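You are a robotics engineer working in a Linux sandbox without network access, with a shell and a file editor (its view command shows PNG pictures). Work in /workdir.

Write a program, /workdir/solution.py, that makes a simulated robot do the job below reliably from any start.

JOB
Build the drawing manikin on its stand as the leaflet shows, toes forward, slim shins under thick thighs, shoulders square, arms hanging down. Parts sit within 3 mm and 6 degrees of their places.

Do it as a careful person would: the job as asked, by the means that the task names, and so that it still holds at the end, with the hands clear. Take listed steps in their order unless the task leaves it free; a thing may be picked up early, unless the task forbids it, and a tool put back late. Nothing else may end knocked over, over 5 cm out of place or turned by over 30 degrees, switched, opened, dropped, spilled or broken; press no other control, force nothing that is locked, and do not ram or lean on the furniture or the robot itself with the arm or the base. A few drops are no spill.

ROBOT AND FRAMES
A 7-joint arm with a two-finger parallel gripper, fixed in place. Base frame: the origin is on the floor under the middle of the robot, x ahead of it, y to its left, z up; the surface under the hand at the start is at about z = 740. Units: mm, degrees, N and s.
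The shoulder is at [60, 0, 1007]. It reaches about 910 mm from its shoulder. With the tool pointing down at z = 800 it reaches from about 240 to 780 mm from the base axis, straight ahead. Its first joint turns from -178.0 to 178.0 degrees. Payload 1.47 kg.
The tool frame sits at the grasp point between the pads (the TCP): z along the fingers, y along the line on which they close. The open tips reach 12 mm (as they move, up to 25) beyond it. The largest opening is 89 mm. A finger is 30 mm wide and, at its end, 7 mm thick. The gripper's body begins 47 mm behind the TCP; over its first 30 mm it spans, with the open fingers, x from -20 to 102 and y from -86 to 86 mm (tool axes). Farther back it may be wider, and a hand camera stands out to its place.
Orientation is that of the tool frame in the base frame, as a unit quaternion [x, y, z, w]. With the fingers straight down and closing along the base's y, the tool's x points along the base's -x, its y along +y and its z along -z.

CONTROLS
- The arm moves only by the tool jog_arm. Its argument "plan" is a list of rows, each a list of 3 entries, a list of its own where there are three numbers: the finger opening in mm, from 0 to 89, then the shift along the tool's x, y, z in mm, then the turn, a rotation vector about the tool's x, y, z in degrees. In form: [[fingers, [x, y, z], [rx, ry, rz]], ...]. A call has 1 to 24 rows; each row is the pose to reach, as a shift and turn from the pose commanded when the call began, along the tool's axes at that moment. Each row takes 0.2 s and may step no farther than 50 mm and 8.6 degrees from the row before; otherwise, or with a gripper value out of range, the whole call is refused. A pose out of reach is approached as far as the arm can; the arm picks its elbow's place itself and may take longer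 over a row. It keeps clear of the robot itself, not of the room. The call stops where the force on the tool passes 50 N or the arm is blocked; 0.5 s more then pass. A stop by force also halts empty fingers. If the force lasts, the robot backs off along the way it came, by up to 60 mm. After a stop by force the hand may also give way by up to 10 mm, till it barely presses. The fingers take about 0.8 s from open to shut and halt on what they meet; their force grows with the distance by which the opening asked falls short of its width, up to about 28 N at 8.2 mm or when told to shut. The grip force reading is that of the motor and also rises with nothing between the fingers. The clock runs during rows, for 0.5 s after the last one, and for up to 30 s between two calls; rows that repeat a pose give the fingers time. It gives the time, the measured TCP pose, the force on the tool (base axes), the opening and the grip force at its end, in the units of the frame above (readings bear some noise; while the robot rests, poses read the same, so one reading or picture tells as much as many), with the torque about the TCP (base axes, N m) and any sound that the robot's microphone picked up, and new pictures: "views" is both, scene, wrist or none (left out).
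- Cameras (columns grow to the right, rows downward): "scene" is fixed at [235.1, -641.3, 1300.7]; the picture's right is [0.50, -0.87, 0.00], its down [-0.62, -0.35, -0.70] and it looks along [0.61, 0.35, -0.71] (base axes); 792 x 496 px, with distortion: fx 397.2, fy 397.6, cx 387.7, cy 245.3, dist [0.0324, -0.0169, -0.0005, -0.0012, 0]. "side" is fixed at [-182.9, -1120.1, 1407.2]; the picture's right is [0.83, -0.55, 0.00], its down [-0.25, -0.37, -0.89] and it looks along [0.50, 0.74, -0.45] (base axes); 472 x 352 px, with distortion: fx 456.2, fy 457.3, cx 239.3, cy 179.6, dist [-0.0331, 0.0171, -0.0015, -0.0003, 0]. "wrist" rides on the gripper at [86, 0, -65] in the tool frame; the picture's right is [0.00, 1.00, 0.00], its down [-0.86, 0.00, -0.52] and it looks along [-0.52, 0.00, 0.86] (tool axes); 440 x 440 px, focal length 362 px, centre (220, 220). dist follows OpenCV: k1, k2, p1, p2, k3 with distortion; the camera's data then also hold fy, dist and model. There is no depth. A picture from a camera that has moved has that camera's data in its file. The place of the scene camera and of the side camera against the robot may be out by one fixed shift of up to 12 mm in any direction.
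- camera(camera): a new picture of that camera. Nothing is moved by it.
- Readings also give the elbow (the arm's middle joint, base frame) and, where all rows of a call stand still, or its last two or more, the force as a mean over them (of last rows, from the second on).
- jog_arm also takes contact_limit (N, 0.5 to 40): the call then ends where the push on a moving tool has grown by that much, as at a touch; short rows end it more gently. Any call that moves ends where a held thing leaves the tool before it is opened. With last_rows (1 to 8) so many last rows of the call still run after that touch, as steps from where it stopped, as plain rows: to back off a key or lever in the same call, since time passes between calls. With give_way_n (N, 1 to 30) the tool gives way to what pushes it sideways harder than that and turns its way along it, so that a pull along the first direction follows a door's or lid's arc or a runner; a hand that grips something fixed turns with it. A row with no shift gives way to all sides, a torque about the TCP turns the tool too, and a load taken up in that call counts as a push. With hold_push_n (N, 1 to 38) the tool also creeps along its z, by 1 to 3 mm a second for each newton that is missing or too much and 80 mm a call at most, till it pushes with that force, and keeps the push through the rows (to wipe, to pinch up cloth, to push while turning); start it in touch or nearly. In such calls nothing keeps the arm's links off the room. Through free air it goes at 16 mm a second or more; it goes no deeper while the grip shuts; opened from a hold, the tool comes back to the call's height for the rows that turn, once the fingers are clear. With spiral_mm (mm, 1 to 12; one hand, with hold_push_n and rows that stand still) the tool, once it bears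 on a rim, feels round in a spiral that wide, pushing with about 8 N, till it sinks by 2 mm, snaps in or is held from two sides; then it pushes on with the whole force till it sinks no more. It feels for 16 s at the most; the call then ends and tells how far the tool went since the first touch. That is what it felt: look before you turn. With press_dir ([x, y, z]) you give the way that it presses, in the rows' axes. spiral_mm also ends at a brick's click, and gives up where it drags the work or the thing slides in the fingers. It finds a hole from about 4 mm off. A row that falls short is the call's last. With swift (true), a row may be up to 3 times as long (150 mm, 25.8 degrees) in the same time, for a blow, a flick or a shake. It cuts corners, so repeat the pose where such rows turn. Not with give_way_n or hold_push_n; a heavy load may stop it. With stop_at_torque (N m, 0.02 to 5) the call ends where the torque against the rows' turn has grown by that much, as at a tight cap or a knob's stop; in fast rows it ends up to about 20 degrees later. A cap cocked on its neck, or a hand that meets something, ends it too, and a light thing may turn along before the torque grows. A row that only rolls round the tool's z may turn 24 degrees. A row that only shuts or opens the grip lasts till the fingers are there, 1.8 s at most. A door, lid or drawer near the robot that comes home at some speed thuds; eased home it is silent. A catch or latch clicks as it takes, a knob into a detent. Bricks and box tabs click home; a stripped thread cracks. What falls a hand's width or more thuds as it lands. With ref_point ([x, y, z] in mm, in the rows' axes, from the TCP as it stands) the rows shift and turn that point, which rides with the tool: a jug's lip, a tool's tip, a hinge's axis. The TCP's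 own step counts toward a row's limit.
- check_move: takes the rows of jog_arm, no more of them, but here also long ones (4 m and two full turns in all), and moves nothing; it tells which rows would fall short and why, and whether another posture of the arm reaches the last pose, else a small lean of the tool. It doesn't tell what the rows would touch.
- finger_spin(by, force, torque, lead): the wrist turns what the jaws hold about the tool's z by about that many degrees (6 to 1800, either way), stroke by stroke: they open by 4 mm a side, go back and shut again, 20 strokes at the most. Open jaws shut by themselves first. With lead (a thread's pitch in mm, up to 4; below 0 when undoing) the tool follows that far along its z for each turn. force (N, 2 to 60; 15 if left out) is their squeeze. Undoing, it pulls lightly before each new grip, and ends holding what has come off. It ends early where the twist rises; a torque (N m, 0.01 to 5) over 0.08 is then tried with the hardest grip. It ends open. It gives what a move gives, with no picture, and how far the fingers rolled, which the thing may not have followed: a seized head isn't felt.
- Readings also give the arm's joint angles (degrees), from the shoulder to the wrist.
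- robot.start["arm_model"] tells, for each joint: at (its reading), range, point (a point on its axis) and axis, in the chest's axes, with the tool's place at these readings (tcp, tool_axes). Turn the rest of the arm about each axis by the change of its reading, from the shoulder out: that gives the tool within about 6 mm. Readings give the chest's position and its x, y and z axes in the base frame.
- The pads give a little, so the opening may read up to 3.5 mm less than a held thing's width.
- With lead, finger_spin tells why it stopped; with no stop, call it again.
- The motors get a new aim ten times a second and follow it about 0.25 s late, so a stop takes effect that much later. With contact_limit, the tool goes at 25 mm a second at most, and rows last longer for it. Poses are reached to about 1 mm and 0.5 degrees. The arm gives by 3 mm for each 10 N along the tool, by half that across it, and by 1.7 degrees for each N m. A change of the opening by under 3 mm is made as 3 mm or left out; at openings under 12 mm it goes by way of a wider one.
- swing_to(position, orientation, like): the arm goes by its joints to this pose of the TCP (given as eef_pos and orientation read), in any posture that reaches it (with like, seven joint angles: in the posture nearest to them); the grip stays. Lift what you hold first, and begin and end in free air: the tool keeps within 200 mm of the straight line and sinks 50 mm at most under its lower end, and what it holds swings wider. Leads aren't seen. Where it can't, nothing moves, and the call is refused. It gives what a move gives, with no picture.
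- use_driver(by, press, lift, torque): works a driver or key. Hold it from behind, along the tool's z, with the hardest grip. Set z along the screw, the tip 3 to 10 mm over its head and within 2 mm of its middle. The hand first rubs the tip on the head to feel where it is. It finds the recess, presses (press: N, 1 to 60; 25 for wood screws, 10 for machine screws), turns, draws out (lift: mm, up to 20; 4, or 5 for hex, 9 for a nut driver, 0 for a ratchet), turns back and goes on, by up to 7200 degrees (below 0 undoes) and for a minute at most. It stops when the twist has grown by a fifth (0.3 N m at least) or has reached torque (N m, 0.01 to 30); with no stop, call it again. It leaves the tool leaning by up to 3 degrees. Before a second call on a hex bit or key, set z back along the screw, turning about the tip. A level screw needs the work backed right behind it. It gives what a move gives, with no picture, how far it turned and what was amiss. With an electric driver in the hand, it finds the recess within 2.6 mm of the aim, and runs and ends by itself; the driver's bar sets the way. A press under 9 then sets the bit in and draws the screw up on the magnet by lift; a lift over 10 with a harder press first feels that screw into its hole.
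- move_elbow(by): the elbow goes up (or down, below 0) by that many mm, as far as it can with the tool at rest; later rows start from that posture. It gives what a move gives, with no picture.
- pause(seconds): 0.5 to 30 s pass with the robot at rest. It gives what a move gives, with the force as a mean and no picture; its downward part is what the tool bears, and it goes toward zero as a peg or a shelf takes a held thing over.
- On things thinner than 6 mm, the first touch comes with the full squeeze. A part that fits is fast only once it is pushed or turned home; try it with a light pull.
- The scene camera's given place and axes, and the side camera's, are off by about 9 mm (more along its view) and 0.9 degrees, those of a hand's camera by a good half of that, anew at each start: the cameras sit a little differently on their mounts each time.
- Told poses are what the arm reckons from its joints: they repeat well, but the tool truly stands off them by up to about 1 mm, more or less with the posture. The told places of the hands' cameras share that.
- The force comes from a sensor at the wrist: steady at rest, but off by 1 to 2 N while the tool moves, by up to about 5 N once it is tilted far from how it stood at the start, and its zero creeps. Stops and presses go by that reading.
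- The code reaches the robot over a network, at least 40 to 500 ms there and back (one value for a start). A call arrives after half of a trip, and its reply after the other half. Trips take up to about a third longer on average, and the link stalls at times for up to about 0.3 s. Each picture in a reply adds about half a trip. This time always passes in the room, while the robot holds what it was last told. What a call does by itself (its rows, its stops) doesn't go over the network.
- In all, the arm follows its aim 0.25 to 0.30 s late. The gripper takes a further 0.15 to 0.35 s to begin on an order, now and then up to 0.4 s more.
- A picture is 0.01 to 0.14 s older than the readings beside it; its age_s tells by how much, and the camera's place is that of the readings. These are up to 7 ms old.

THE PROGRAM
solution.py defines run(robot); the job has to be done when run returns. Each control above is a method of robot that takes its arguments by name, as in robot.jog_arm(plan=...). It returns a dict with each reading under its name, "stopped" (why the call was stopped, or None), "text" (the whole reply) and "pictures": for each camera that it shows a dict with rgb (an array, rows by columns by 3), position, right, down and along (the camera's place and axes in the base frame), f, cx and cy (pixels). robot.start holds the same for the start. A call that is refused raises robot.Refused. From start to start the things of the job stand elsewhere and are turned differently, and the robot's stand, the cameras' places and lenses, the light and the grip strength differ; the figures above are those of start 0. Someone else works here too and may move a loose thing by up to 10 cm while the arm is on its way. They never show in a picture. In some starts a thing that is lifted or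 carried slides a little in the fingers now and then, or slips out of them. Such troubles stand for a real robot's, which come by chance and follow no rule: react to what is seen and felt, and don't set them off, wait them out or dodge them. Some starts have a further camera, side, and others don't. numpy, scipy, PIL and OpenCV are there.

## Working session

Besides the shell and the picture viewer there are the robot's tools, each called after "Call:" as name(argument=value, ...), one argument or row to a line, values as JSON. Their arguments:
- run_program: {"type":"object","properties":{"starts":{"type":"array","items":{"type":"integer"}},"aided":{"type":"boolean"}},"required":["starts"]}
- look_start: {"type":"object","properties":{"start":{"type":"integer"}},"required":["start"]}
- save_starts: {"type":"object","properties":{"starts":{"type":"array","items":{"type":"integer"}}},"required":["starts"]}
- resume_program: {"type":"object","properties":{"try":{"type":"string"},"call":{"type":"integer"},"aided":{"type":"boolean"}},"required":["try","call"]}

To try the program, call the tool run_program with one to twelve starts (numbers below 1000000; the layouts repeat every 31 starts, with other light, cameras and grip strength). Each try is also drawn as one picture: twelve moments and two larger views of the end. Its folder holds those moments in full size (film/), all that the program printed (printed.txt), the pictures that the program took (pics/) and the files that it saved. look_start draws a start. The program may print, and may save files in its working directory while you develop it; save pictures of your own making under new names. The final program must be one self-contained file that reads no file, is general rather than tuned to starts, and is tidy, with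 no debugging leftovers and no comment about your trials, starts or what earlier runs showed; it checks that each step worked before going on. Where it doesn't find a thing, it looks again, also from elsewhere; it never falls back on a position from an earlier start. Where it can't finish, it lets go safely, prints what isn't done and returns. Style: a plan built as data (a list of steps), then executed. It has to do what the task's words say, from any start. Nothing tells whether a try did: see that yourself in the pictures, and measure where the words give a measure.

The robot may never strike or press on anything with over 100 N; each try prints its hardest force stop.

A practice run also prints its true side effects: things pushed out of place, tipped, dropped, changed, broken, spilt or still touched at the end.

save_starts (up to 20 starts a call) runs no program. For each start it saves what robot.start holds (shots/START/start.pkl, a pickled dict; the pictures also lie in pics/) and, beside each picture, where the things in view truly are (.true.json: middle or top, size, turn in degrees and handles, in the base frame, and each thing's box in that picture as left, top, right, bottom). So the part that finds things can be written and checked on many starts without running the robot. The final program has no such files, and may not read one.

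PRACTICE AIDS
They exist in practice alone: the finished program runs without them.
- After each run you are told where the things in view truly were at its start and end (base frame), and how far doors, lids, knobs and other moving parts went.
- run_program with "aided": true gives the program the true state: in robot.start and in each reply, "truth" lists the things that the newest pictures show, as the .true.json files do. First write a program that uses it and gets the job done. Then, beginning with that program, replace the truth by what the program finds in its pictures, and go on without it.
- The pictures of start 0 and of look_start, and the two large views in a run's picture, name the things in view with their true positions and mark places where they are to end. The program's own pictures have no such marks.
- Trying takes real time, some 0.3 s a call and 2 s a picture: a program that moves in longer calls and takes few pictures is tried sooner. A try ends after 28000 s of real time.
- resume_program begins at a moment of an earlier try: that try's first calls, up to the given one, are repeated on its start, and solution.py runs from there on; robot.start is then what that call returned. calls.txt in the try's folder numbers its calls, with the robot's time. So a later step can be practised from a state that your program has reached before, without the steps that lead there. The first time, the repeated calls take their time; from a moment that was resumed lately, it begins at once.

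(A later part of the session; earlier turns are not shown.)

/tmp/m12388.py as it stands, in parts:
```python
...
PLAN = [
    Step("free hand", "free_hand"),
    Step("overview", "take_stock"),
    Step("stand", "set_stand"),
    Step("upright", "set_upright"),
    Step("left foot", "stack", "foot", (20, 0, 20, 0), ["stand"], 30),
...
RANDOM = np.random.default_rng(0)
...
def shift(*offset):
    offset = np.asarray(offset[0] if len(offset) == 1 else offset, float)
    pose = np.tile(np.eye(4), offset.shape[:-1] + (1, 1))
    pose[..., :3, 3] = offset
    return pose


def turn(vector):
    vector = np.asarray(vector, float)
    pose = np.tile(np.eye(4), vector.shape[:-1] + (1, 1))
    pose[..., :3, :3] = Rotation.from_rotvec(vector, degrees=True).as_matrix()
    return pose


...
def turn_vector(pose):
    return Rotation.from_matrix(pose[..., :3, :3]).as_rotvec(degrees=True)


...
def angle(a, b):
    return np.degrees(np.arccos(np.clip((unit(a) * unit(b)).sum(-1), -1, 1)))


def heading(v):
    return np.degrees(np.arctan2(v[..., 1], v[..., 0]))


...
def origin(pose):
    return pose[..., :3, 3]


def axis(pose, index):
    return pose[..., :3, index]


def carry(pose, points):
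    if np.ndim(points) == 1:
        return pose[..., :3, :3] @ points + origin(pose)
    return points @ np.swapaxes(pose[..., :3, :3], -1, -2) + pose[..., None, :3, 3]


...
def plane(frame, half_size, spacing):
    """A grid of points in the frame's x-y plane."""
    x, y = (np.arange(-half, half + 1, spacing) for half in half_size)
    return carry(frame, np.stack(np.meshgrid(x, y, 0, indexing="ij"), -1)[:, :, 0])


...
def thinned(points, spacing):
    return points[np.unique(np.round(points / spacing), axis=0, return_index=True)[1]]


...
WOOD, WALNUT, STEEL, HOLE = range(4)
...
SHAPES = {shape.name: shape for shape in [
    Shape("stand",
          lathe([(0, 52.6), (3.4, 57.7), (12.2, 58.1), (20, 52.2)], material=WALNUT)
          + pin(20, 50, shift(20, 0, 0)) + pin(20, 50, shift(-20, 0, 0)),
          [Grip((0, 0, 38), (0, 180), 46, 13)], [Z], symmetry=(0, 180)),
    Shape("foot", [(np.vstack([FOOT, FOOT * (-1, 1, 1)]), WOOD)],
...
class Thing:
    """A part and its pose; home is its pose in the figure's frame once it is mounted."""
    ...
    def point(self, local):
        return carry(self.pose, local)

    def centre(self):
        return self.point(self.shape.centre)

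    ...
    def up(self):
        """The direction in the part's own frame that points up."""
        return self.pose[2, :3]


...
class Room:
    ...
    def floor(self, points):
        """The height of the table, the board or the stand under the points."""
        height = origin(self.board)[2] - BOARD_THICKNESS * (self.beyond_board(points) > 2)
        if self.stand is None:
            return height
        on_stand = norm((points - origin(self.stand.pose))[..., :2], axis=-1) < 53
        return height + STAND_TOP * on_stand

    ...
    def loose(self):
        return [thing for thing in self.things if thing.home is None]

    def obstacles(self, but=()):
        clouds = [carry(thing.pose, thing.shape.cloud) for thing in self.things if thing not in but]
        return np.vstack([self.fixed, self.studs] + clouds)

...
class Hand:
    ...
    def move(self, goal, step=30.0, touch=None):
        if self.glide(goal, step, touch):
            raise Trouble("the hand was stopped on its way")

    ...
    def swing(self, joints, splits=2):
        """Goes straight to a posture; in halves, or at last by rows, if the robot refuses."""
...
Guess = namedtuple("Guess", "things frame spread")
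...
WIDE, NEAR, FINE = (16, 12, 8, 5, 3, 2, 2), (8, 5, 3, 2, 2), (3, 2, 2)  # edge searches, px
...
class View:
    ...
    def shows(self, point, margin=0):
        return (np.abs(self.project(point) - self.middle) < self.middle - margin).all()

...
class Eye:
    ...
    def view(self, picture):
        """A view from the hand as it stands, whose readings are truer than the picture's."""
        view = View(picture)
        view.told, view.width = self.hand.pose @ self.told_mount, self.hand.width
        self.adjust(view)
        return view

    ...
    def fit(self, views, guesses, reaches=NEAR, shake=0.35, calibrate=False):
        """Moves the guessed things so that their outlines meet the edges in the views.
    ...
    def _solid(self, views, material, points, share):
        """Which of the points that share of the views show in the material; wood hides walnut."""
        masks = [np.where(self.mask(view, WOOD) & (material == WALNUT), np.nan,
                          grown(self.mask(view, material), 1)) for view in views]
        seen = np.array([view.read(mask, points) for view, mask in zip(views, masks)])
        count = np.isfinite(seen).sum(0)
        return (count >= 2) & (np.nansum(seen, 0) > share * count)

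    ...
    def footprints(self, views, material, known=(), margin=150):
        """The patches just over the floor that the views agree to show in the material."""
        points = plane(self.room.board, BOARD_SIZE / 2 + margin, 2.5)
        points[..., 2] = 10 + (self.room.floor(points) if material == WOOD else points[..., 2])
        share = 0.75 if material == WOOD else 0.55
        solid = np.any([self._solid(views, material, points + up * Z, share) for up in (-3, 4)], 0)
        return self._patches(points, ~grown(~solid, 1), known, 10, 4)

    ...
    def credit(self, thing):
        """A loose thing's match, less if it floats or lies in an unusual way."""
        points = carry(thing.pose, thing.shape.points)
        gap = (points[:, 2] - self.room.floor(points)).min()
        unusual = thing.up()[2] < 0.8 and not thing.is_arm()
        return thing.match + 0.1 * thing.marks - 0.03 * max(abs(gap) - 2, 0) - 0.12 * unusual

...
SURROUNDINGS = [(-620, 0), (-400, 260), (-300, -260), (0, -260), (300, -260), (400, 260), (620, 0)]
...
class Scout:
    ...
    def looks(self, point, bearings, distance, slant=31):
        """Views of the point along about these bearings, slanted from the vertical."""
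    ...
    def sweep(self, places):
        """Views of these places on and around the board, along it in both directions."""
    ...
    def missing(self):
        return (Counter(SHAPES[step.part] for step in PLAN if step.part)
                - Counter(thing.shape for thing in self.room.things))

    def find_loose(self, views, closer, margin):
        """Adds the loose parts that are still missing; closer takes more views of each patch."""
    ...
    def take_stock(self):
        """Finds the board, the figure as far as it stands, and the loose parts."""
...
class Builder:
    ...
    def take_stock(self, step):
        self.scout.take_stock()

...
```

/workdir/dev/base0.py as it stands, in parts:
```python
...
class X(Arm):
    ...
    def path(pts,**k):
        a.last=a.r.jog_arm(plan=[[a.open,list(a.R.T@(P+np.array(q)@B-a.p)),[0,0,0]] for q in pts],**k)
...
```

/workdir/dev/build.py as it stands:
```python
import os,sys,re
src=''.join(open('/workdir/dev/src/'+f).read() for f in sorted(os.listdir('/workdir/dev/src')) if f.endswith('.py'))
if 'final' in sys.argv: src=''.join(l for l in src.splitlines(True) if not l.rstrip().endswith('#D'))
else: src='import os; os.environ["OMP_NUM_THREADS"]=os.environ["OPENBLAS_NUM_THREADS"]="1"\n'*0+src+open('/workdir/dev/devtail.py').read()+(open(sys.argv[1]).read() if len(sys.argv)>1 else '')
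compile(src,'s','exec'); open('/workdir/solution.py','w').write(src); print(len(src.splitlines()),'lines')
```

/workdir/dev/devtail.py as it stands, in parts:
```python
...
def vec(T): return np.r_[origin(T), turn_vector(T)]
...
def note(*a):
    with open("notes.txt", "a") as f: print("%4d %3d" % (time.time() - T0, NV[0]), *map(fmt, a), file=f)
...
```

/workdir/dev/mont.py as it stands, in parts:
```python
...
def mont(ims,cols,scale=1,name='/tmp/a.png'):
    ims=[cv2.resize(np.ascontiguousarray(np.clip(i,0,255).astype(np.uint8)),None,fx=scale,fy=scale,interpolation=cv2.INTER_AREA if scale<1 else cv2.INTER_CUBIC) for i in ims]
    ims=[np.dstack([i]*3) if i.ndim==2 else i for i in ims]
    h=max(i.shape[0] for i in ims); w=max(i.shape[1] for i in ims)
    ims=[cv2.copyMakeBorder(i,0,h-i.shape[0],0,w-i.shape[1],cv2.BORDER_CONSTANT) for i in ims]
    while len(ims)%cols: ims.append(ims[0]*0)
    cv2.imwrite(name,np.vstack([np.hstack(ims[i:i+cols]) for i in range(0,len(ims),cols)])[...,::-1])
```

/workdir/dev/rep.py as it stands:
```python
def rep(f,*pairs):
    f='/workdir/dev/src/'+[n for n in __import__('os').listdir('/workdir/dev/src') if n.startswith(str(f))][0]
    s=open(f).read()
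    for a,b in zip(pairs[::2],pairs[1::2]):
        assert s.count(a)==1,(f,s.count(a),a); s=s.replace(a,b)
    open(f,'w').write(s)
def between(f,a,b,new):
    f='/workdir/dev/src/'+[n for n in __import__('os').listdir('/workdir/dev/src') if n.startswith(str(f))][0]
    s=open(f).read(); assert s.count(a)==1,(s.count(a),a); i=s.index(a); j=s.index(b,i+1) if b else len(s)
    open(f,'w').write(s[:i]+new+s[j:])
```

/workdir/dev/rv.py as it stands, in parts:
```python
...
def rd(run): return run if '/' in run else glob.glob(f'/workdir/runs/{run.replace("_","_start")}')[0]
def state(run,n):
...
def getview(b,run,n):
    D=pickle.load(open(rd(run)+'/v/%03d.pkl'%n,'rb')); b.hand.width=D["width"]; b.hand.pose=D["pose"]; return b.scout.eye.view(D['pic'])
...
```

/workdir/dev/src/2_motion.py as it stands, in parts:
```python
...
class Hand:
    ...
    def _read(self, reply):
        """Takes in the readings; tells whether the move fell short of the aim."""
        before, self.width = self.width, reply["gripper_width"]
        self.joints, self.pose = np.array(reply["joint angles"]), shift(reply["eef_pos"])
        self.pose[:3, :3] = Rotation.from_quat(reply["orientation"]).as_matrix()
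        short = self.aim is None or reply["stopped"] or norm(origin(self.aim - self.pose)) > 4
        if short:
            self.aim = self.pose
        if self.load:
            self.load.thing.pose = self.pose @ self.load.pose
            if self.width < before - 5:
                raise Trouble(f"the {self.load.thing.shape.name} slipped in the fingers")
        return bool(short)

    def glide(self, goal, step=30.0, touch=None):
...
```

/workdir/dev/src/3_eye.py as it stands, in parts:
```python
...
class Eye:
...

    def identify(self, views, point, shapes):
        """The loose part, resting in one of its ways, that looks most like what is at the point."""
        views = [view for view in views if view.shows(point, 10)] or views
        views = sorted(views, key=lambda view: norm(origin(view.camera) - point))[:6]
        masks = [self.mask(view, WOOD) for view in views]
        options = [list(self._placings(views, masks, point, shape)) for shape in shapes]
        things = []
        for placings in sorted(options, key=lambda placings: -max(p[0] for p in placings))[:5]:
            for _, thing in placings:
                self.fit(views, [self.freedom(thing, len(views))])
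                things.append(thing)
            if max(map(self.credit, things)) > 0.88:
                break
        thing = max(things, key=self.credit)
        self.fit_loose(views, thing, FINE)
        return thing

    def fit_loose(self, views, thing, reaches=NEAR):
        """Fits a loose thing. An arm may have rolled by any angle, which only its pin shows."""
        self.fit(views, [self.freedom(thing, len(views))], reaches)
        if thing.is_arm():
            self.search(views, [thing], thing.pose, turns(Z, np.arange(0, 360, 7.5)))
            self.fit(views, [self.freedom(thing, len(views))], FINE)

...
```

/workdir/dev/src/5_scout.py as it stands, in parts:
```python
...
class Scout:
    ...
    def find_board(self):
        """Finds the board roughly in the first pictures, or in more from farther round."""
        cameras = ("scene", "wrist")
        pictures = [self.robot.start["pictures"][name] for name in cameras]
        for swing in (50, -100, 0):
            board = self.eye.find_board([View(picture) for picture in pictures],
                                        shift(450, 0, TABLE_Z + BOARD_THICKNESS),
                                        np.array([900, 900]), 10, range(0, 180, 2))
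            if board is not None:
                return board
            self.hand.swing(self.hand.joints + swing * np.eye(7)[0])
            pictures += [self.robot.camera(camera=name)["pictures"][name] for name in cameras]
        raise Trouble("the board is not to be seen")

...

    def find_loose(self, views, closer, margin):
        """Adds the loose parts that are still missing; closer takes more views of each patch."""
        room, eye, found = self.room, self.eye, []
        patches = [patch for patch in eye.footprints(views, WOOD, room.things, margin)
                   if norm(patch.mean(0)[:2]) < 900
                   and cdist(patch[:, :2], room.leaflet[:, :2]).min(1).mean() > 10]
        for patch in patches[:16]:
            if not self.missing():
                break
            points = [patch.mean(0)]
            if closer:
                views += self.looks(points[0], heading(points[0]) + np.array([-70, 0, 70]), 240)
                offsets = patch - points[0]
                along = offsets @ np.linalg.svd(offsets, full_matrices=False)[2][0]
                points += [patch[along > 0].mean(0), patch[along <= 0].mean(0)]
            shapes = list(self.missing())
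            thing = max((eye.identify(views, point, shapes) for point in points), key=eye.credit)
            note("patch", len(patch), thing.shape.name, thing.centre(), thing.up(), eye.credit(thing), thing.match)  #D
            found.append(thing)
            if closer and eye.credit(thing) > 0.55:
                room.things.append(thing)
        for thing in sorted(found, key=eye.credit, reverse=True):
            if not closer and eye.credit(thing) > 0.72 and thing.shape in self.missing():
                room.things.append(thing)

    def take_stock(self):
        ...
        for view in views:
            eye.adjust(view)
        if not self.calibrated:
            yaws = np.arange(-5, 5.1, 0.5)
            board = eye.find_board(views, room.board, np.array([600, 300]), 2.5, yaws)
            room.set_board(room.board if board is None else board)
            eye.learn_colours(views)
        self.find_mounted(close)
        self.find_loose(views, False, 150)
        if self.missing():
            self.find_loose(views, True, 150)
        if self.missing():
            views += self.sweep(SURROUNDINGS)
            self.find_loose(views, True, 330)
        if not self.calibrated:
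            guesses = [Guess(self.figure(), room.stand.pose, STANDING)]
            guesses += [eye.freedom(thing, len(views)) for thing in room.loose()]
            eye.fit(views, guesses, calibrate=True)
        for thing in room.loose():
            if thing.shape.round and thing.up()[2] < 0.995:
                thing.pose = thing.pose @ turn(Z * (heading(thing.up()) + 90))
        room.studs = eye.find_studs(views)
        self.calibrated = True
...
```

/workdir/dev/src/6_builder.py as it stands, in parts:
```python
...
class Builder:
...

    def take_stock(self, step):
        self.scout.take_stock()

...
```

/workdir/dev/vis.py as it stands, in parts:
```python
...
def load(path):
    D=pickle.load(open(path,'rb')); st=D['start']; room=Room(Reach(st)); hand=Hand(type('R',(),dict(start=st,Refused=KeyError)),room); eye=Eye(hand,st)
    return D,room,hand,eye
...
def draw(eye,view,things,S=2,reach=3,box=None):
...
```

```bash
cd /workdir/dev; cat rep.py; cat bench.py | head -60; for s in 108 114 109; do echo == $s; grep -n -B12 -A4 "TROUBLE" ../runs/039_start$s/notes.txt | cut -c1-170 | head -24; done
```

```text
def rep(f,*pairs):
    f='/workdir/dev/src/'+[n for n in __import__('os').listdir('/workdir/dev/src') if n.startswith(str(f))][0]
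    s=open(f).read()
    for a,b in zip(pairs[::2],pairs[1::2]):
        assert s.count(a)==1,(f,s.count(a),a); s=s.replace(a,b)
    open(f,'w').write(s)
def between(f,a,b,new):
    f='/workdir/dev/src/'+[n for n in __import__('os').listdir('/workdir/dev/src') if n.startswith(str(f))][0]
    s=open(f).read(); assert s.count(a)==1,(s.count(a),a); i=s.index(a); j=s.index(b,i+1) if b else len(s)
    open(f,'w').write(s[:i]+new+s[j:])
import sys; sys.path.insert(0,'/workdir/dev')
from rv import *
import collections
vis.note=lambda *a:None
def mid(t): return t.point(t.shape.box[0].mean(0))
def err(t,T):
    c=[np.array(g['centre']) for g in T if g['name'][8:]==t.shape.name]
    return min((mid(t)-x for x in c),key=norm) if c else np.full(3,np.nan)
def stock(run):
    d=rd(run); st=pickle.load(open(d+'/start.pkl','rb')); b=Builder(type('R',(),dict(start=st,Refused=KeyError))); s=b.scout; n=[0]; T=list(st['truth'])
    def looks(point,bearings,*a):
        out=[]
        for _ in bearings:
            if n[0]<14: n[0]+=1; out.append(getview(b,run,n[0])); T.extend(pickle.load(open(d+'/v/%03d.pkl'%n[0],'rb'))['truth'])
        return out
    s.looks=looks; t0=time.time(); s.take_stock()
    print(run,'missing',[x.name for x in s.missing()],'err %.2f'%np.mean([norm(err(t,T)[:2]) for t in b.room.things]),'max %.1f'%max(norm(err(t,T)[:2]) for t in b.room.things),'match %.2f min %.2f'%(np.mean([t.match for t in b.room.things]),min(t.match for t in b.room.things)),vec(s.eye.error),'%.0fs'%(time.time()-t0),flush=True)
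def loads(runs,step=1):
    R=collections.defaultdict(list)
    for run in runs:
        for f in sorted(glob.glob(rd(run)+'/v/*.pkl'))[14::step]:
            n=int(f[-7:-4]); D=pickle.load(open(f,'rb'))
            if not any(t[4] for t in D['things']): continue
            b,v=state(run,n); t=b.hand.load[0]; b.scout.fit_load(v); e=err(t,b.truth)@b.hand.pose[:3,:3]
            R[t.shape.name].append([t.match,t.marks,*e,*vec(b.hand.load[1]@inv(b.hand.gripped))[3:]])
    for k,r in R.items(): r=np.array(r); print('%-10s'%k,len(r),'mean',np.nanmean(r,0),'sd',np.nanstd(r,0),'low',(r[:,0]<.7).sum())
if __name__=='__main__':
    runs=['029_0','029_2','029_4','029_5','029_6','029_9']
    if 's' in sys.argv[1]:
        for r in runs: stock(r)
    if 'l' in sys.argv[1]: loads(runs,2)
== 108
125-1207  63 load waist ball [2.04 0.2  1.38 0.25 0.12 0.12] 0.92 0.07 75.00
126-1208  63 sight 3 ((hips [ 0.13  0.35 -0.08  0.08  0.12  0.44] 0.97 353.00))
127-1208  63 pins [-0.23  0.29 33.92] 0.00
128-1230  63 peck [0. 0.] [-0.51  0.36 -6.39]
129-1263  63 seat 4 [-0.17  0.11  2.73  0.15  0.14  0.22]
130-1263  63 seated [-0.17  0.11  2.73  0.15  0.14  0.22]
131-1276  63 seat 6 [ 0.07 -0.44  2.73  0.01  0.06  0.22]
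132-1276  63 seated [ 0.07 -0.44  2.73  0.01  0.06  0.22]
133-1285  64 regrip [ 0.63 -0.52 -0.52 -0.    0.   -4.08] 0.94
134-1291  64 width 30.40 [-0.24 -0.42 -0.29]
135-1302  64 seat 9 [ 1.05 -1.2  -0.62 -0.28 -0.16 -0.43]
136-1302  64 seated [ 1.05 -1.2  -0.62 -0.28 -0.16 -0.43]
137:1313  64 TROUBLE the hand was stopped on its way
138-1313  64 STEP free hand
139-1318  64 STEP overview
140-1452  78 filled left foot 0.99
141-1452  78 filled right foot 0.99
== 114
66- 633  31 peck [0.75 1.3 ] [0.4  1.75 0.2 ]
67- 645  31 peck [-0.75 -1.3 ] [-1.17 -1.26 -5.4 ]
68- 649  31 seat 4 [ 1.16 -1.84 25.05 -0.1   0.29  0.21]
69- 653  32 load foot [ 0.61 -0.23 -0.36 -1.18 -0.28  2.98] 0.83 0.41 45.00
70- 653  32 seated [ 1.18 -1.86 25.18 -0.03  0.35  0.25]
71- 657  32 seat 6 [ 1.18 -1.76 25.18 -0.03  0.35  0.25]
72- 661  33 load foot [ 0.61 -0.22 -0.36 -1.19 -0.3   2.77] 0.76 0.41 38.00
73- 661  33 seated [ 1.13 -1.75 25.18 -0.01  0.36  0.46]
74- 667  34 regrip [-0.88 -0.74 -0.06 -0.   -0.   14.73] 0.91
75- 673  34 width 20.80 [ 0.59  0.09 -0.52]
76- 678  34 seat 9 [-0.99 -0.08 -0.1  -0.22 -0.02  0.28]
77- 678  34 seated [-0.99 -0.08 -0.1  -0.22 -0.02  0.28]
78: 683  34 TROUBLE the hand was stopped on its way
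79- 683  34 STEP free hand
80- 688  34 STEP overview
81- 755  48 filled left foot 0.96
82- 755  48 filled right foot 0.95
== 109
170-1529  76 after head [ 0.58  0.28 -0.23 -0.36  0.23  1.15] (0.87 0.43) 1.00 79.00
171-1529  76 STEP left arm
172-1552  77 take arm 172.50 57.50 [ -5.56 -20.77 100.   -80.18 -61.52 -80.18] [0.74 0.84 0.04] 1.00 191.00
173-1565  77 width 18.90 [ 0.21 -0.09 -0.89]
174-1586  78 load arm [ 0.42 -0.12  0.6   2.4   0.76  0.92] 0.98 0.68 156.00
175-1624  79 parked [-0.07 -1.    0.03] 1.00
176-1640  80 take arm 147.58 66.25 [ -6.02 -22.46 100.   -80.18 -61.52 -80.18] [0.02 0.03 0.18] 0.99 176.00
177-1650  80 width 17.60 [-0.06  0.29  0.33]
178-1667  81 load arm [ 0.37 -0.16  0.12 -1.06  0.27  0.03] 0.99 0.67 166.00
179-1693  82 parked [-0.04 -1.    0.03] 0.98
180-1713  83 take arm 168.89 36.25 [  0.   -22.45  66.98 -58.11 -58.11 -75.73] [-0.01 -0.95 -0.05] 1.00 173.00
181-1723  83 width 14.70 [0. 0. 0.]
182:1728  83 TROUBLE the hand was stopped on its way
183-1728  83 STEP free hand
184-1740  84 load arm [  0.12  -6.91   2.53 -37.47  -0.4   -9.34] 1.00 0.40 163.00
185-1785  84 STEP overview
186-1914  98 filled left foot 0.99
```

```bash
cd /workdir; for s in 108 114 109; do echo == $s; grep -v "changed by as much" runs/039_start$s/stops.txt | cut -c1-330; done; grep -h -v "changed by as much\|held thing left" runs/03[679]_*/stops.txt | cut -c1-260; sed -n 1,3p runs/039_start114/calls.txt | cut -c1-200; cd dev; OMP_NUM_THREADS=1 python rv.py 039_109 82 83 84 98
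```

```text
== 108
== 114
== 109
 810  31 SOUND ['heard: thud']
 675  39 SOUND ['heard: thud']
 717  36 SOUND ['heard: thud']
 682  33 SOUND ['heard: thud']
 856  48 SOUND ['heard: thud']
1491  92 SOUND ['heard: thud']
1809 102 SOUND ['heard: thud']
 341  15 SOUND ['heard: thud']
 594  25 SOUND ['heard: thud']
1192  68 SOUND ['heard: thud']
1231  65 SOUND ['heard: thud']
 755  36 SOUND ['heard: thud']
1 0.9 s jog_arm
2 3.7 s swing_to
3 5.4 s swing_to
```

View /tmp/a.png

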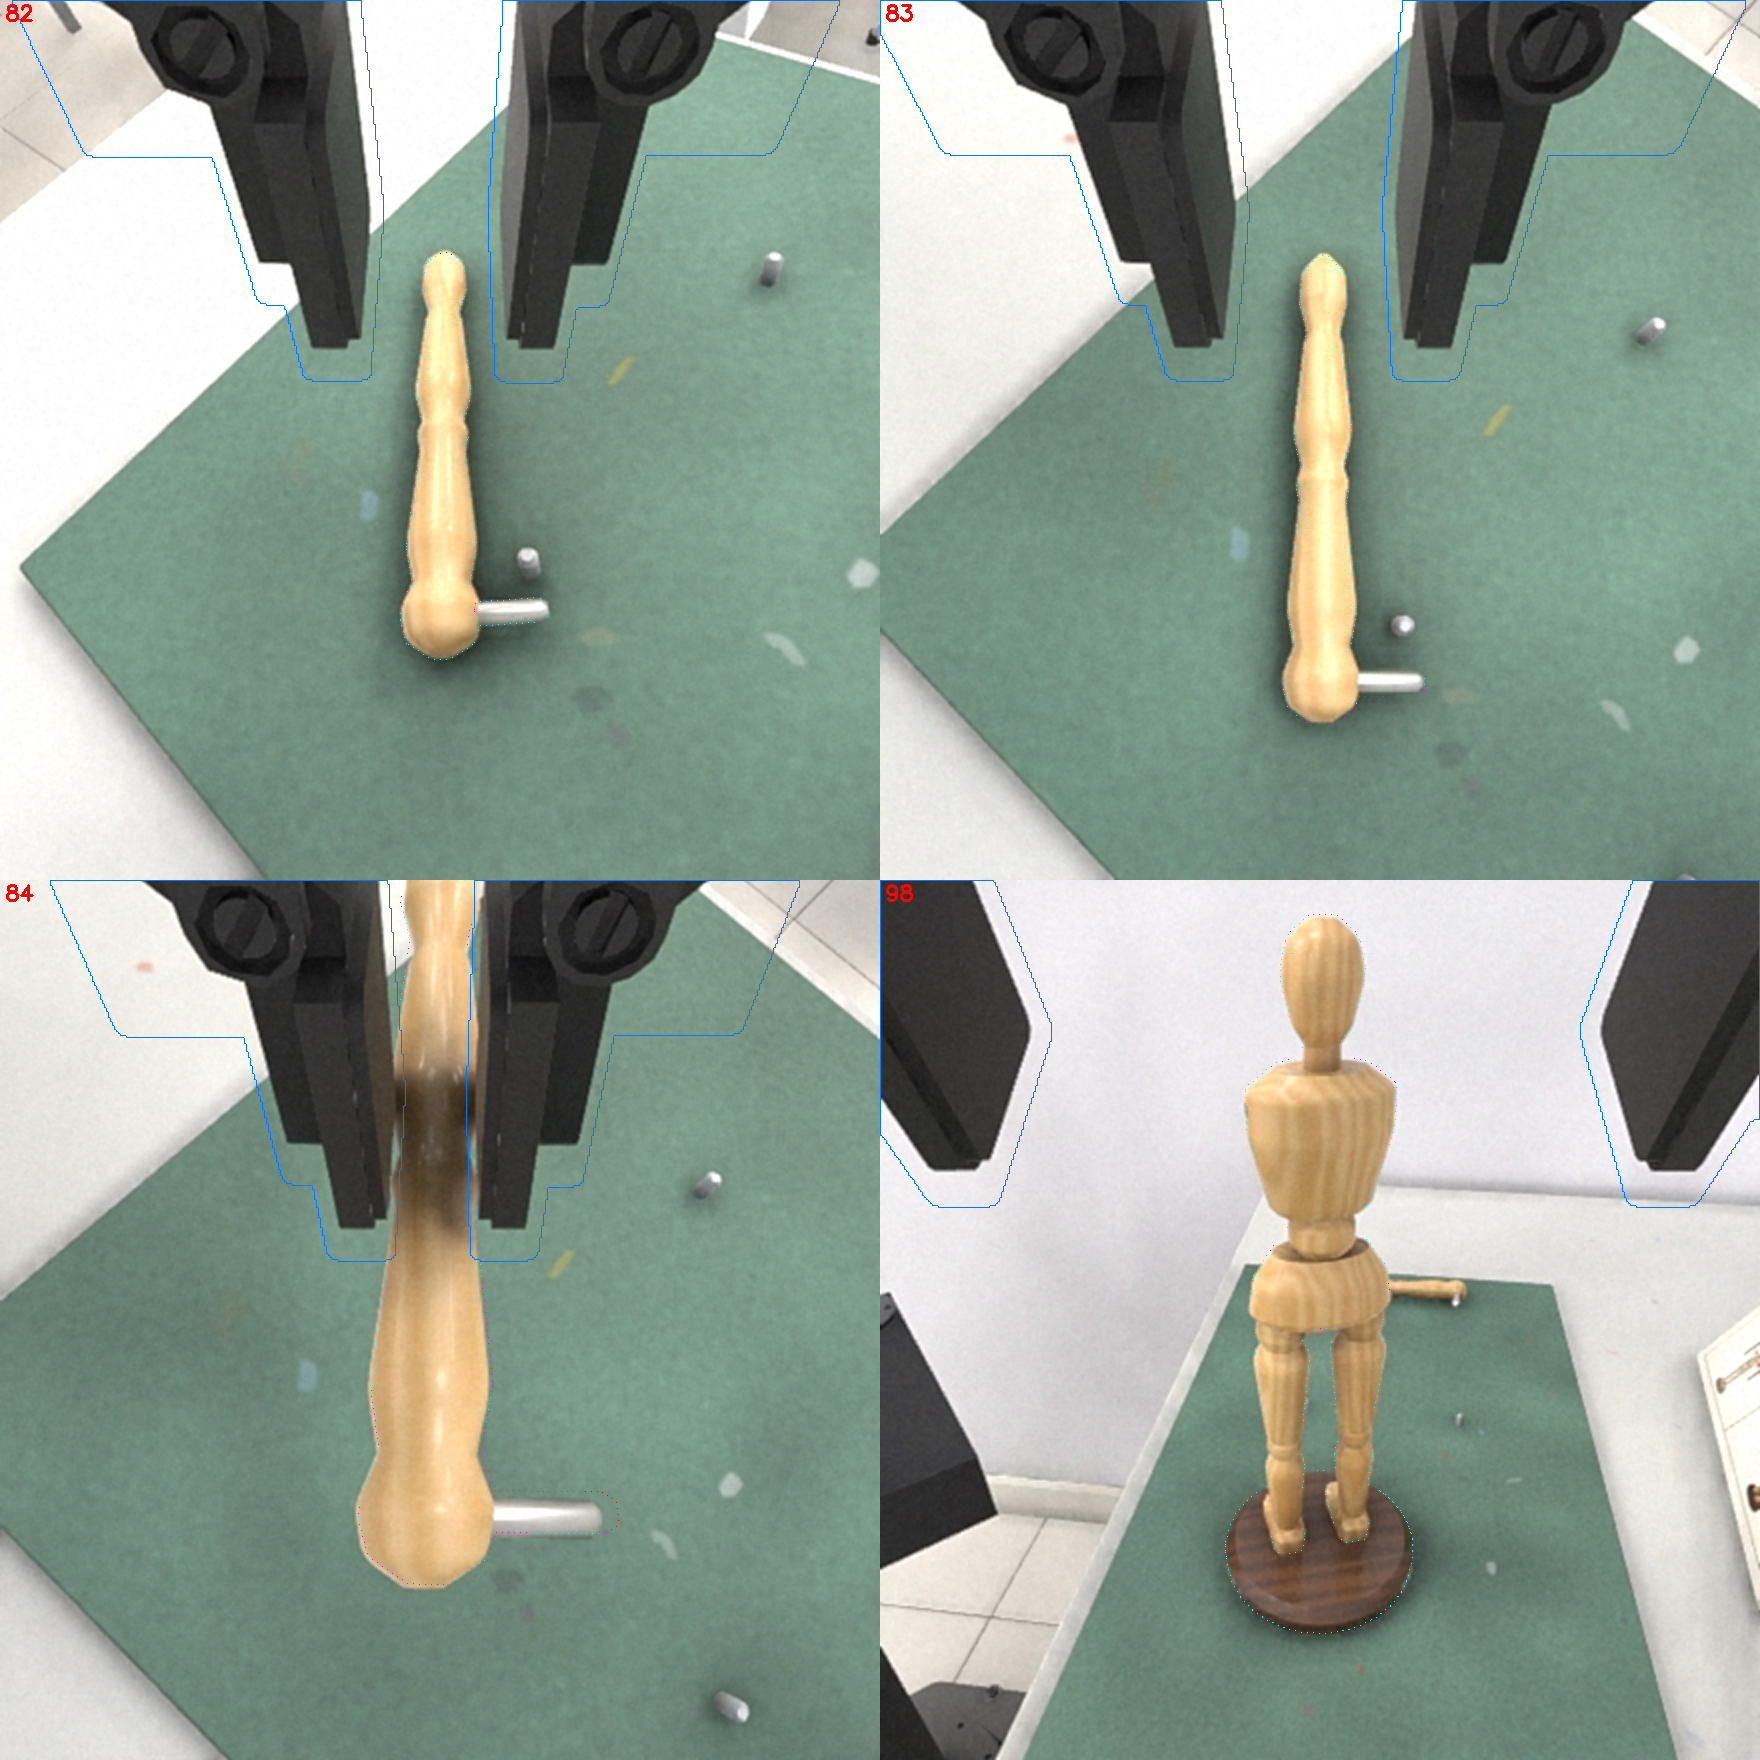

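```bash
cd /workdir/dev; cat > tmp/h3.py <<'E'
import sys; sys.path.insert(0,'/workdir/dev')
from rv import *
for run,ns in (('039_108',(63,64,65)),('039_114',(32,33,34,35)),('039_109',(82,83,84))):
    for n in ns:
        D=pickle.load(open(rd(run)+'/v/%03d.pkl'%n,'rb')); print(run,n,D['joints'],origin(D['pose']),origin(D['aim']-D['pose']),axis(D['pose'],2),D['width'])
E
OMP_NUM_THREADS=1 python tmp/h3.py; cat ../runs/039_start114/stops.txt | cut -c1-150 | sed -n 1,40p | awk '$1>630 && $1<700';  cat ../runs/039_start108/stops.txt | cut -c1-150 | awk '$1>1230 && $1<1330'; cat ../runs/039_start109/stops.txt | cut -c1-150 | awk '$1>1700 && $1<1790'
```

```text
039_108 63 [ 47.   24.   -0.5  67.9   0.1  88.4 140.1] [ 462.9  426.4 1072.6] [0.17 0.43 0.1 ] [-0. -0. -1.] 30.0
039_108 64 [ 46.7  22.7  -0.3  81.6   1.   75.5 139.7] [ 463.5  429.1 1000.8] [0.2 0.2 0. ] [-0.01  0.01 -1.  ] 38.0
039_108 65 [  22.3   21.5    0.4   80.3   -0.4   78.1 -113.4] [ 599.4  223.  1019.6] [-0.34  0.07  0.15] [ 0. -0. -1.] 87.6
039_114 32 [  43.1   39.7    1.6   84.2   -1.7   56.9 -134.6] [509.9 437.6 824.5] [0. 0. 0.] [-0.01 -0.01 -1.  ] 20.8
039_114 33 [  43.1   39.7    1.7   84.2   -1.8   56.8 -134.6] [510.  437.6 824.5] [0. 0. 0.] [-0.01 -0.01 -1.  ] 20.8
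039_114 34 [  43.1   39.7    1.7   84.2   -1.8   56.8 -134.6] [509.9 437.6 824.5] [0.1 0.  0. ] [-0.01 -0.01 -1.  ] 28.9
039_114 35 [ 70.9  30.3   3.1  65.2  12.3  77.1 -63.1] [ 199.3  635.8 1049.6] [0.38 0.44 0.14] [-0.19  0.19 -0.96] 88.0
039_109 82 [  9.9  39.1   2.3  79.6  -3.5  50.9 -72.4] [729.3 133.5 875.4] [-0.66 -0.18  0.46] [ 0.18  0.01 -0.98] 21.8
039_109 83 [  0.9  54.9   1.7  50.4  15.8  75.7 -88. ] [752.1  85.  878.3] [-0.35 -0.35 -0.49] [-0.02  0.29 -0.96] 26.9
039_109 84 [ -0.3  69.9  11.   23.1   7.3  92.2 -81.6] [749.2  98.5 879.6] [-0.1 -0.1 -0.2] [-0.1   0.3  -0.95] 14.4
 633  31 [512. 441. 830.] 20.8 [ 0.1 -0.1  0.9] stopped in row 7: the force on the tool changed by as much as was asked; the commanded pose now lies o
 649  31 [510. 438. 824.] 20.8 [0.3 0.4 1.1] stopped in row 3: the force on the tool changed by as much as was asked; the commanded pose now lies on t
 657  32 [510. 438. 824.] 20.8 [0.1 0.2 1. ] stopped in row 5: the force on the tool changed by as much as was asked; the commanded pose now lies on t
1263  63 [ 464.  429. 1001.] 30.0 [-0.5 -0.6  1.5] stopped in row 24: the force on the tool changed by as much as was asked; the commanded pose now li
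1276  63 [ 464.  429. 1001.] 30.0 [-0.6 -0.2  1.6] stopped in row 6: the force on the tool changed by as much as was asked; the commanded pose now lie
```

```bash
cd /workdir/dev; cp -r src src_039; cat > tmp/e1.py <<'E'
import sys; sys.path.insert(0,'/workdir/dev')
from rep import *
rep(2,'''        short = self.aim is None or reply["stopped"] or norm(origin(self.aim - self.pose)) > 4
        if short:
            self.aim = self.pose
''','''        if self.aim is None or reply["stopped"]:
            self.aim = self.pose
''','''        return bool(short)
''','''        return bool(reply.get("stopped") or norm(origin(self.aim - self.pose)) > 4)
''')
rep(5,'''        for swing in (50, -100, 0):''','''        for degrees in (30, -60, 30):''',
'''            self.hand.swing(self.hand.joints + swing * np.eye(7)[0])''','''            self.hand.move(turn(Z * degrees) @ self.hand.aim)''')
rep(3,'''    def fit_loose(self, views''','''    def identify_askew(self, views, point, shapes):
        """The part that, turned any way, looks most like the unknown wood near the point."""
        views = [view for view in views if view.shows(point, 10)]
        views = sorted(views, key=lambda view: norm(origin(view.camera) - point))[:8]
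        grid = plane(shift(point), (75, 75), 3).reshape(-1, 1, 3) + np.outer(range(-75, 76, 3), Z)
        wood = grid[self._solid(views, WOOD, grid, 0.85) & (grid[..., 2] > self.room.floor(grid))]
        wood = wood[KDTree(self.room.obstacles()).query(wood)[0] > 6]
        if len(wood) < 50:
            return None
        turned, things = turn(Rotation.random(1500, RANDOM).as_rotvec(degrees=True)), []
        inside, inner = KDTree(wood), wood[np.argsort(-(cdist(wood, wood[::5]) < 15).sum(1))]
        for shape in shapes:
            poses = shift(inner[:len(inner) // 4][::len(inner) // 40])[:, None] @ turned
            poses = poses.reshape(-1, 4, 4) @ shift(-shape.centre)
            gaps = inside.query(carry(poses, shape.core[:40]), distance_upper_bound=9)[0]
            for pose in poses[np.argsort(np.minimum(gaps, 9).mean(1))[:12]]:
                things.append(Thing(shape, pose))
                for reaches in (WIDE, NEAR):
                    frame = shift(things[-1].centre())
                    self.fit(views, [Guess(things[-1:], frame, (8, 8, 8, 20, 20, 20))], reaches)
        return max(things, key=lambda thing: thing.support)

    def fit_loose(self, views''')
E
python tmp/e1.py; cat > tmp/h4.py <<'E'
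import sys; sys.path.insert(0,'/workdir/dev')
from rv import *
b,v=state('039_112',63); e=b.scout.eye; r=b.room
views=[getview(b,'039_112',n) for n in range(39,43)]
print([t.shape.name for t in r.things])
t0=time.time(); t=e.identify_askew(views,r.stand.point(Z*40),[SHAPES['foot']]); print(time.time()-t0,vec(inv(r.stand.pose)@t.pose),t.match,t.marks,t.support)
mont([draw(e,v,[t],S=3,box=400) for v in views],4)
E
OMP_NUM_THREADS=1 python tmp/h4.py
```

```text
['stand', 'foot', 'chest', 'thigh', 'thigh', 'arm', 'hips', 'arm', 'waist ball', 'shin', 'head', 'shin']
2.0739588737487793 [-23.14  -4.19  59.5   23.77 155.21  37.34] 0.6708860759493671 -0.40540540540540543 66.0
```

View /tmp/a.png

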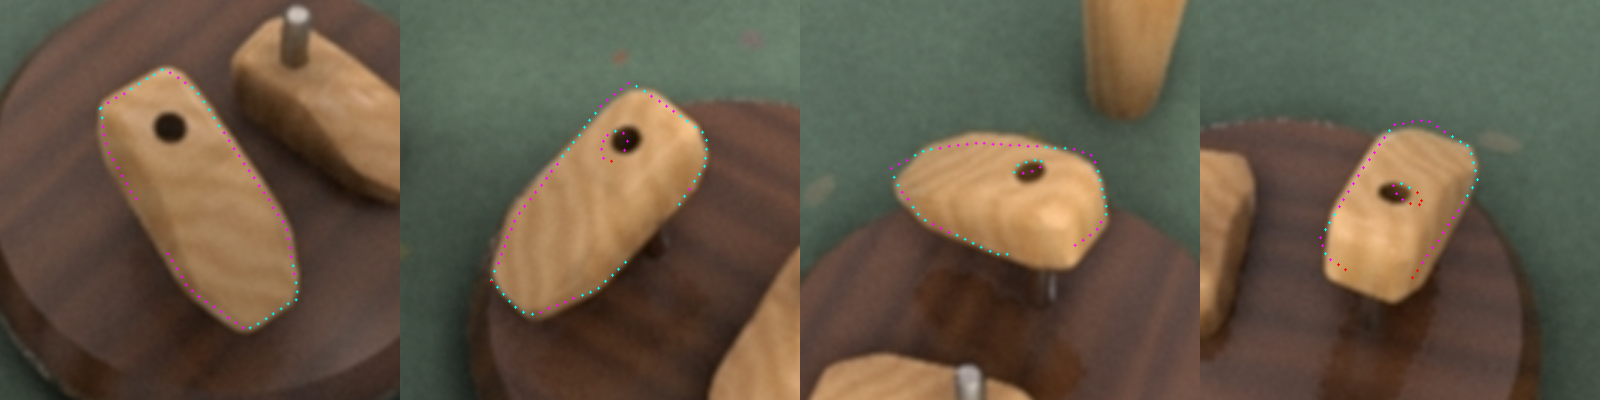

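```bash
cd /workdir/dev; cat > tmp/e1.py <<'E'
import sys; sys.path.insert(0,'/workdir/dev')
from rep import *
between(3,'''    def identify_askew(''','''    def fit_loose(''','''    def identify_askew(self, views, point, shapes):
        """The part that, turned any way, looks most like the unknown wood near the point."""
        views = self._nearest(views, point)
        grid = plane(shift(point), (75, 75), 3).reshape(-1, 1, 3) + np.outer(range(-75, 76, 3), Z)
        wood = grid[self._solid(views, WOOD, grid, 0.85) & (grid[..., 2] > self.room.floor(grid))]
        wood = wood[KDTree(self.room.obstacles()).query(wood)[0] > 6]
        if len(wood) < 50:
            return None
        tree, things = KDTree(wood), []
        thickest = wood[tree.query_ball_point(wood, 15, return_length=True).argmax()]
        middles = thinned(wood[norm(wood - thickest, axis=1) < 30], 7)
        turned = turn(Rotation.random(400, RANDOM).as_rotvec(degrees=True))
        for shape in shapes:
            poses = shift(middles) @ turned[:, None] @ shift(-shape.centre)
            gaps = np.minimum(tree.query(carry(poses, shape.core[:30]))[0], 9).mean(2)
            for number in np.argsort(gaps.min(1))[:40]:
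                things.append(Thing(shape, poses[number, gaps[number].argmin()]))
                for reaches in (WIDE, NEAR):
                    frame = shift(things[-1].centre())
                    self.fit(views, [Guess(things[-1:], frame, (8, 8, 8, 20, 20, 20))], reaches)
        return max(things, key=lambda thing: thing.support)

''')
rep(3,'''        views = [view for view in views if view.shows(point, 10)] or views
        views = sorted(views, key=lambda view: norm(origin(view.camera) - point))[:6]
        masks''','''        views = self._nearest(views, point)
        masks''','''    def identify(self, views''','''    def _nearest(self, views, point):
        views = [view for view in views if view.shows(point, 10)] or views
        return sorted(views, key=lambda view: norm(origin(view.camera) - point))[:6]

    def identify(self, views''')
E
python tmp/e1.py; OMP_NUM_THREADS=1 python tmp/h4.py
cat > tmp/h5.py <<'E'
import sys; sys.path.insert(0,'/workdir/dev')
from rv import *
for run in sys.argv[1:]:
    b,v=state(run,15); e=b.scout.eye; r=b.room
    views=[getview(b,run,n) for n in range(1,15)]
    for t in r.loose():
        r.things.remove(t); t0=time.time()
        f=e.identify_askew(views,t.centre()*(1,1,0)+Z*759,[t.shape]); r.things.append(t)
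        if f is None: print(run,t.shape.name,None); continue
        E=inv(t.pose)@f.pose
        print(run,'%-10s'%t.shape.name,'%.0fs'%(time.time()-t0),'%.1f mm axis %.0f turn %.0f'%(norm(f.centre()-t.centre()),angle(axis(E,2),Z),norm(turn_vector(E))),'match %.2f marks %.2f'%(f.match,f.marks),f.support,flush=True)
E
OMP_NUM_THREADS=1 python tmp/h5.py 039_112 > /tmp/o1 & OMP_NUM_THREADS=1 python tmp/h5.py 039_109 > /tmp/o2; wait; cat /tmp/o1 /tmp/o2
```

```text
['stand', 'foot', 'chest', 'thigh', 'thigh', 'arm', 'hips', 'arm', 'waist ball', 'shin', 'head', 'shin']
10.129307985305786 [-20.42   0.14  45.47  12.01   0.04 -14.89] 0.9959016393442623 0.7727272727272727 276.0
039_112 arm        16s 0.2 mm axis 0 turn 0 match 1.00 marks 0.80 306.0
039_112 chest      24s 0.2 mm axis 0 turn 180 match 1.00 marks 0.73 680.0
039_112 hips       23s 0.1 mm axis 0 turn 0 match 1.00 marks 0.69 610.0
039_112 thigh      23s 0.3 mm axis 0 turn 133 match 1.00 marks 0.71 629.0
039_112 arm        27s 0.1 mm axis 0 turn 0 match 1.00 marks 0.73 488.0
039_112 foot       9s 0.4 mm axis 2 turn 2 match 1.00 marks 0.64 181.0
039_112 waist ball 14s 0.2 mm axis 179 turn 179 match 1.00 marks 0.69 309.0
039_112 shin       22s 0.5 mm axis 0 turn 4 match 1.00 marks 0.36 346.0
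039_112 foot       8s 0.6 mm axis 3 turn 3 match 1.00 marks 0.75 226.0
039_112 thigh      23s 0.3 mm axis 0 turn 171 match 1.00 marks 0.48 420.0
039_112 shin       21s 0.3 mm axis 0 turn 168 match 1.00 marks 0.33 272.0
039_112 head       18s 0.4 mm axis 0 turn 68 match 1.00 marks 0.00 316.0
039_109 hips       22s 0.2 mm axis 0 turn 180 match 1.00 marks 0.87 665.0
039_109 thigh      20s 0.3 mm axis 0 turn 150 match 0.97 marks 0.87 432.0
039_109 shin       15s 0.3 mm axis 0 turn 70 match 1.00 marks 0.69 201.0
039_109 chest      22s 0.4 mm axis 0 turn 180 match 0.99 marks 0.75 545.0
039_109 arm        31s 0.1 mm axis 0 turn 7 match 1.00 marks 0.84 515.0
039_109 arm        16s 0.5 mm axis 0 turn 19 match 0.98 marks 0.49 259.0
039_109 waist ball 14s 0.2 mm axis 179 turn 179 match 1.00 marks 0.68 290.0
039_109 foot       12s 0.1 mm axis 0 turn 0 match 0.94 marks 0.80 253.0
039_109 thigh      19s 0.6 mm axis 0 turn 89 match 1.00 marks 0.32 384.0
039_109 head       17s 0.9 mm axis 0 turn 26 match 1.00 marks 0.00 292.0
039_109 shin       23s 0.2 mm axis 0 turn 1 match 1.00 marks 0.41 302.0
039_109 foot       11s 0.1 mm axis 1 turn 1 match 0.87 marks 0.85 294.0
```

```bash
cd /workdir/dev; cat > tmp/e1.py <<'E'
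import sys; sys.path.insert(0,'/workdir/dev')
from rep import *
between(5,'''    def find_loose(''','''    def take_stock(''','''    def patches(self, views, margin):
        """Where the views show wood that belongs to no known part, nor to the leaflet."""
        room = self.room
        return [patch for patch in self.eye.footprints(views, WOOD, room.things, margin)
                if norm(patch.mean(0)[:2]) < 900
                and cdist(patch[:, :2], room.leaflet[:, :2]).min(1).mean() > 10][:16]

    def find_plain(self, views):
        """Adds the loose parts that the views show plainly."""
        eye, shapes = self.eye, list(self.missing())
        found = [eye.identify(views, patch.mean(0), shapes)
                 for patch in self.patches(views, 150) if shapes]
        for thing in sorted(found, key=eye.credit, reverse=True):
            note("plain", thing.shape.name, thing.centre(), thing.up(), eye.credit(thing), thing.match)  #D
            if eye.credit(thing) > 0.72 and thing.shape in self.missing():
                self.room.things.append(thing)

    def find_closer(self, views, margin):
        """Looks closer at unknown wood, which may be two parts that touch, and adds what it is."""
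        eye = self.eye
        for patch in self.patches(views, margin):
            shapes, point = list(self.missing()), patch.mean(0)
            if not shapes:
                break
            views += self.looks(point, heading(point) + np.array([-70, 0, 70]), 240)
            along = (patch - point) @ np.linalg.svd(patch - point, full_matrices=False)[2][0]
            points = point, patch[along > 0].mean(0), patch[along <= 0].mean(0)
            thing = max((eye.identify(views, near, shapes) for near in points), key=eye.credit)
            note("patch", len(patch), thing.shape.name, thing.centre(), thing.up(), eye.credit(thing), thing.match)  #D
            if eye.credit(thing) < 0.72 and self.find_askew(views, point):
                continue
            if eye.credit(thing) > 0.55:
                self.room.things.append(thing)

    def find_askew(self, views, point):
        """Adds a part near the point that leans on something or hangs on a pin, if there is one."""
        thing = self.eye.identify_askew(views, point, list(self.missing()))
        note("askew", thing and (thing.shape.name, thing.centre(), thing.up(), thing.match, thing.support))  #D
        found = thing is not None and thing.match > 0.8
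        if found:
            self.room.things.append(thing)
        return found

''')
rep(5,'''        self.find_loose(views, False, 150)
        if self.missing():
            self.find_loose(views, True, 150)
        if self.missing():
            views += self.sweep(SURROUNDINGS)
            self.find_loose(views, True, 330)
''','''        self.find_plain(views)
        self.find_closer(views, 150)
        unmounted = [step for step in PLAN if step.part and step.name not in self.parts]
        if self.missing() and unmounted[0].action == "stack":
            self.find_askew(close, room.stand.point(unmounted[0].place[:3] + 40 * Z))
        if self.missing():
            views += self.sweep(SURROUNDINGS)
            self.find_closer(views, 330)
''')
E
python tmp/e1.py; cat resume.py; cat tmp/cont.py; cat tail2.py
```

```text
# usage: python resume.py RUN VIEW body.py  -> builds solution.py that restores the state logged at VIEW; prints the call number
import sys,glob,pickle,base64,zlib,os,subprocess
run,n=sys.argv[1],int(sys.argv[2]); d=glob.glob(f'/workdir/runs/{run.replace("_","_start")}')[0]
st=pickle.load(open(d+'/start.pkl','rb')); D=pickle.load(open(d+'/v/%03d.pkl'%n,'rb'))
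import numpy as np
st={k:v for k,v in st.items() if k not in('truth','text')}; st['pictures']={'wrist':dict(st['pictures']['wrist'],rgb=np.zeros((440,440,3),np.uint8))}
D.pop('pic'); D.pop('truth')
blob=base64.b64encode(zlib.compress(pickle.dumps((st,D)))).decode()
tail=f'''
import base64, zlib
def restore(robot):
    st, D = pickle.loads(zlib.decompress(base64.b64decode("{blob}")))
    robot.start = st
    b = Builder(robot); r, h, s = b.room, b.hand, b.scout; e = s.eye; begin(b)
    r.set_board(D['board']); r.studs = D['studs']; e.error, e.white, e.vividness = D['error'], D['white'], D['vividness']; P = {{}}
    h.aim = None; h.rest(); h.opening = D.get('opening', min(h.width, 89))
    if D.get('aim') is not None: h.aim = D['aim']
    for name, pose, home, step, held in D['things']:
        t = Thing(SHAPES[name], pose); t.home = home; r.things.append(t)
        if step: P[step] = t
        if held: h.load = Load(t, inv(h.pose) @ t.pose); h.gripped = D['gripped']; h.opening = 0
    s.parts = {{p.name: P[p.name] for p in PLAN if p.name in P}}; r.stand = P.get('stand'); s.sweeps, s.calibrated = 1, True; b.done = {{"free hand", "overview", "stand", "upright"}}
    return b
'''+open(sys.argv[3]).read()
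open('/tmp/tail.py','w').write(tail); subprocess.run([sys.executable,'/workdir/dev/build.py','/tmp/tail.py'])
cams=[l.split()[0] for l in open(d+'/calls.txt') if l.strip().endswith('camera')]
print('try',os.path.basename(d),'call',cams[n-1])
_run = run
TRIES = 2
def run(robot):
    global Builder
    b = restore(robot); Builder = lambda robot: b
    _run(robot)
TRIES = 5
```

```bash
cd /workdir/dev; python - <<'E'
import sys; sys.path.insert(0,'/workdir/dev')
from rep import *
rep(5,'''        self.find_closer(views, 150)
''','''        if self.missing():
            self.find_closer(views, 150)
''')
E
sed 's/b = restore(robot);/b = restore(robot); b.done.clear();/; s/TRIES = 2/TRIES = 3/' tmp/cont.py > tmp/cont2.py; python resume.py 039_112 29 tmp/cont2.py
```

```text
2142 lines
try 039_start112 call 155
```

Call:
resume_program(
  try="039_start112",
  call=155,
  aided=true,
)

```text
start 112: the program ran to its end; ended at 1294 s after 616 calls; force stops 0; side effects: none; picture: runs/043_start112/film.png
truly, at the start (base frame, mm): manikin stand middle [426.0, 229.0, 774.0], turned 60.0 degrees; manikin foot middle [142.0, 467.0, 757.0], turned -115.0 degrees; manikin shin middle [631.0, 310.0, 791.0], turned -82.0 degrees; manikin thigh middle [473.0, 333.0, 795.0], turned -121.0 degrees; manikin foot middle [674.0, -32.0, 757.0], turned 123.0 degrees; manikin shin middle [568.0, 92.0, 791.0], turned 11.0 degrees; manikin thigh middle [550.0, 270.0, 795.0], turned -95.0 degrees; manikin hips middle [232.0, 330.0, 783.0], turned -160.0 degrees; manikin waist ball middle [377.0, 535.0, 759.0], turned -111.0 degrees; manikin chest middle [706.0, 228.0, 787.0], turned 162.0 degrees; manikin head middle [672.0, 63.0, 775.0], turned 157.0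 degrees; manikin arm middle [227.0, 535.0, 757.0], turned 135.0 degrees; manikin arm middle [775.0, -10.0, 757.0], turned -45.0 degrees; manikin work board middle [500.0, 261.0, 750.0], turned -45.0 degrees
truly, at the end (base frame, mm): manikin stand middle [411.0, 247.0, 774.0], turned 51.0 degrees; manikin foot middle [414.0, 270.0, 777.0], turned -128.0 degrees; manikin shin middle [399.0, 232.0, 827.0], turned 167.0 degrees; manikin thigh middle [424.0, 263.0, 901.0], turned -32.0 degrees; manikin foot middle [389.0, 240.0, 777.0], turned -129.0 degrees; manikin shin middle [424.0, 263.0, 827.0], turned -91.0 degrees; manikin thigh middle [399.0, 232.0, 901.0], turned -173.0 degrees; manikin hips middle [411.0, 247.0, 967.0], turned 52.0 degrees; manikin waist ball middle [411.0, 248.0, 977.0], turned -130.0 degrees; manikin chest middle [411.0, 248.0, 1025.0], turned -129.0 degrees; manikin head middle [411.0, 248.0, 1075.0], turned -48.0 degrees; manikin arm middle [431.0, 272.0, 975.0], turned 50.0 degrees; manikin arm middle [391.0, 223.0, 975.0], turned -128.0 degrees; manikin work board middle [500.0, 261.0, 750.0], turned -45.0 degrees
right thigh: the thigh slipped in the fingers
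right thigh: the thigh sits badly in the fingers
The manikin is built.
```

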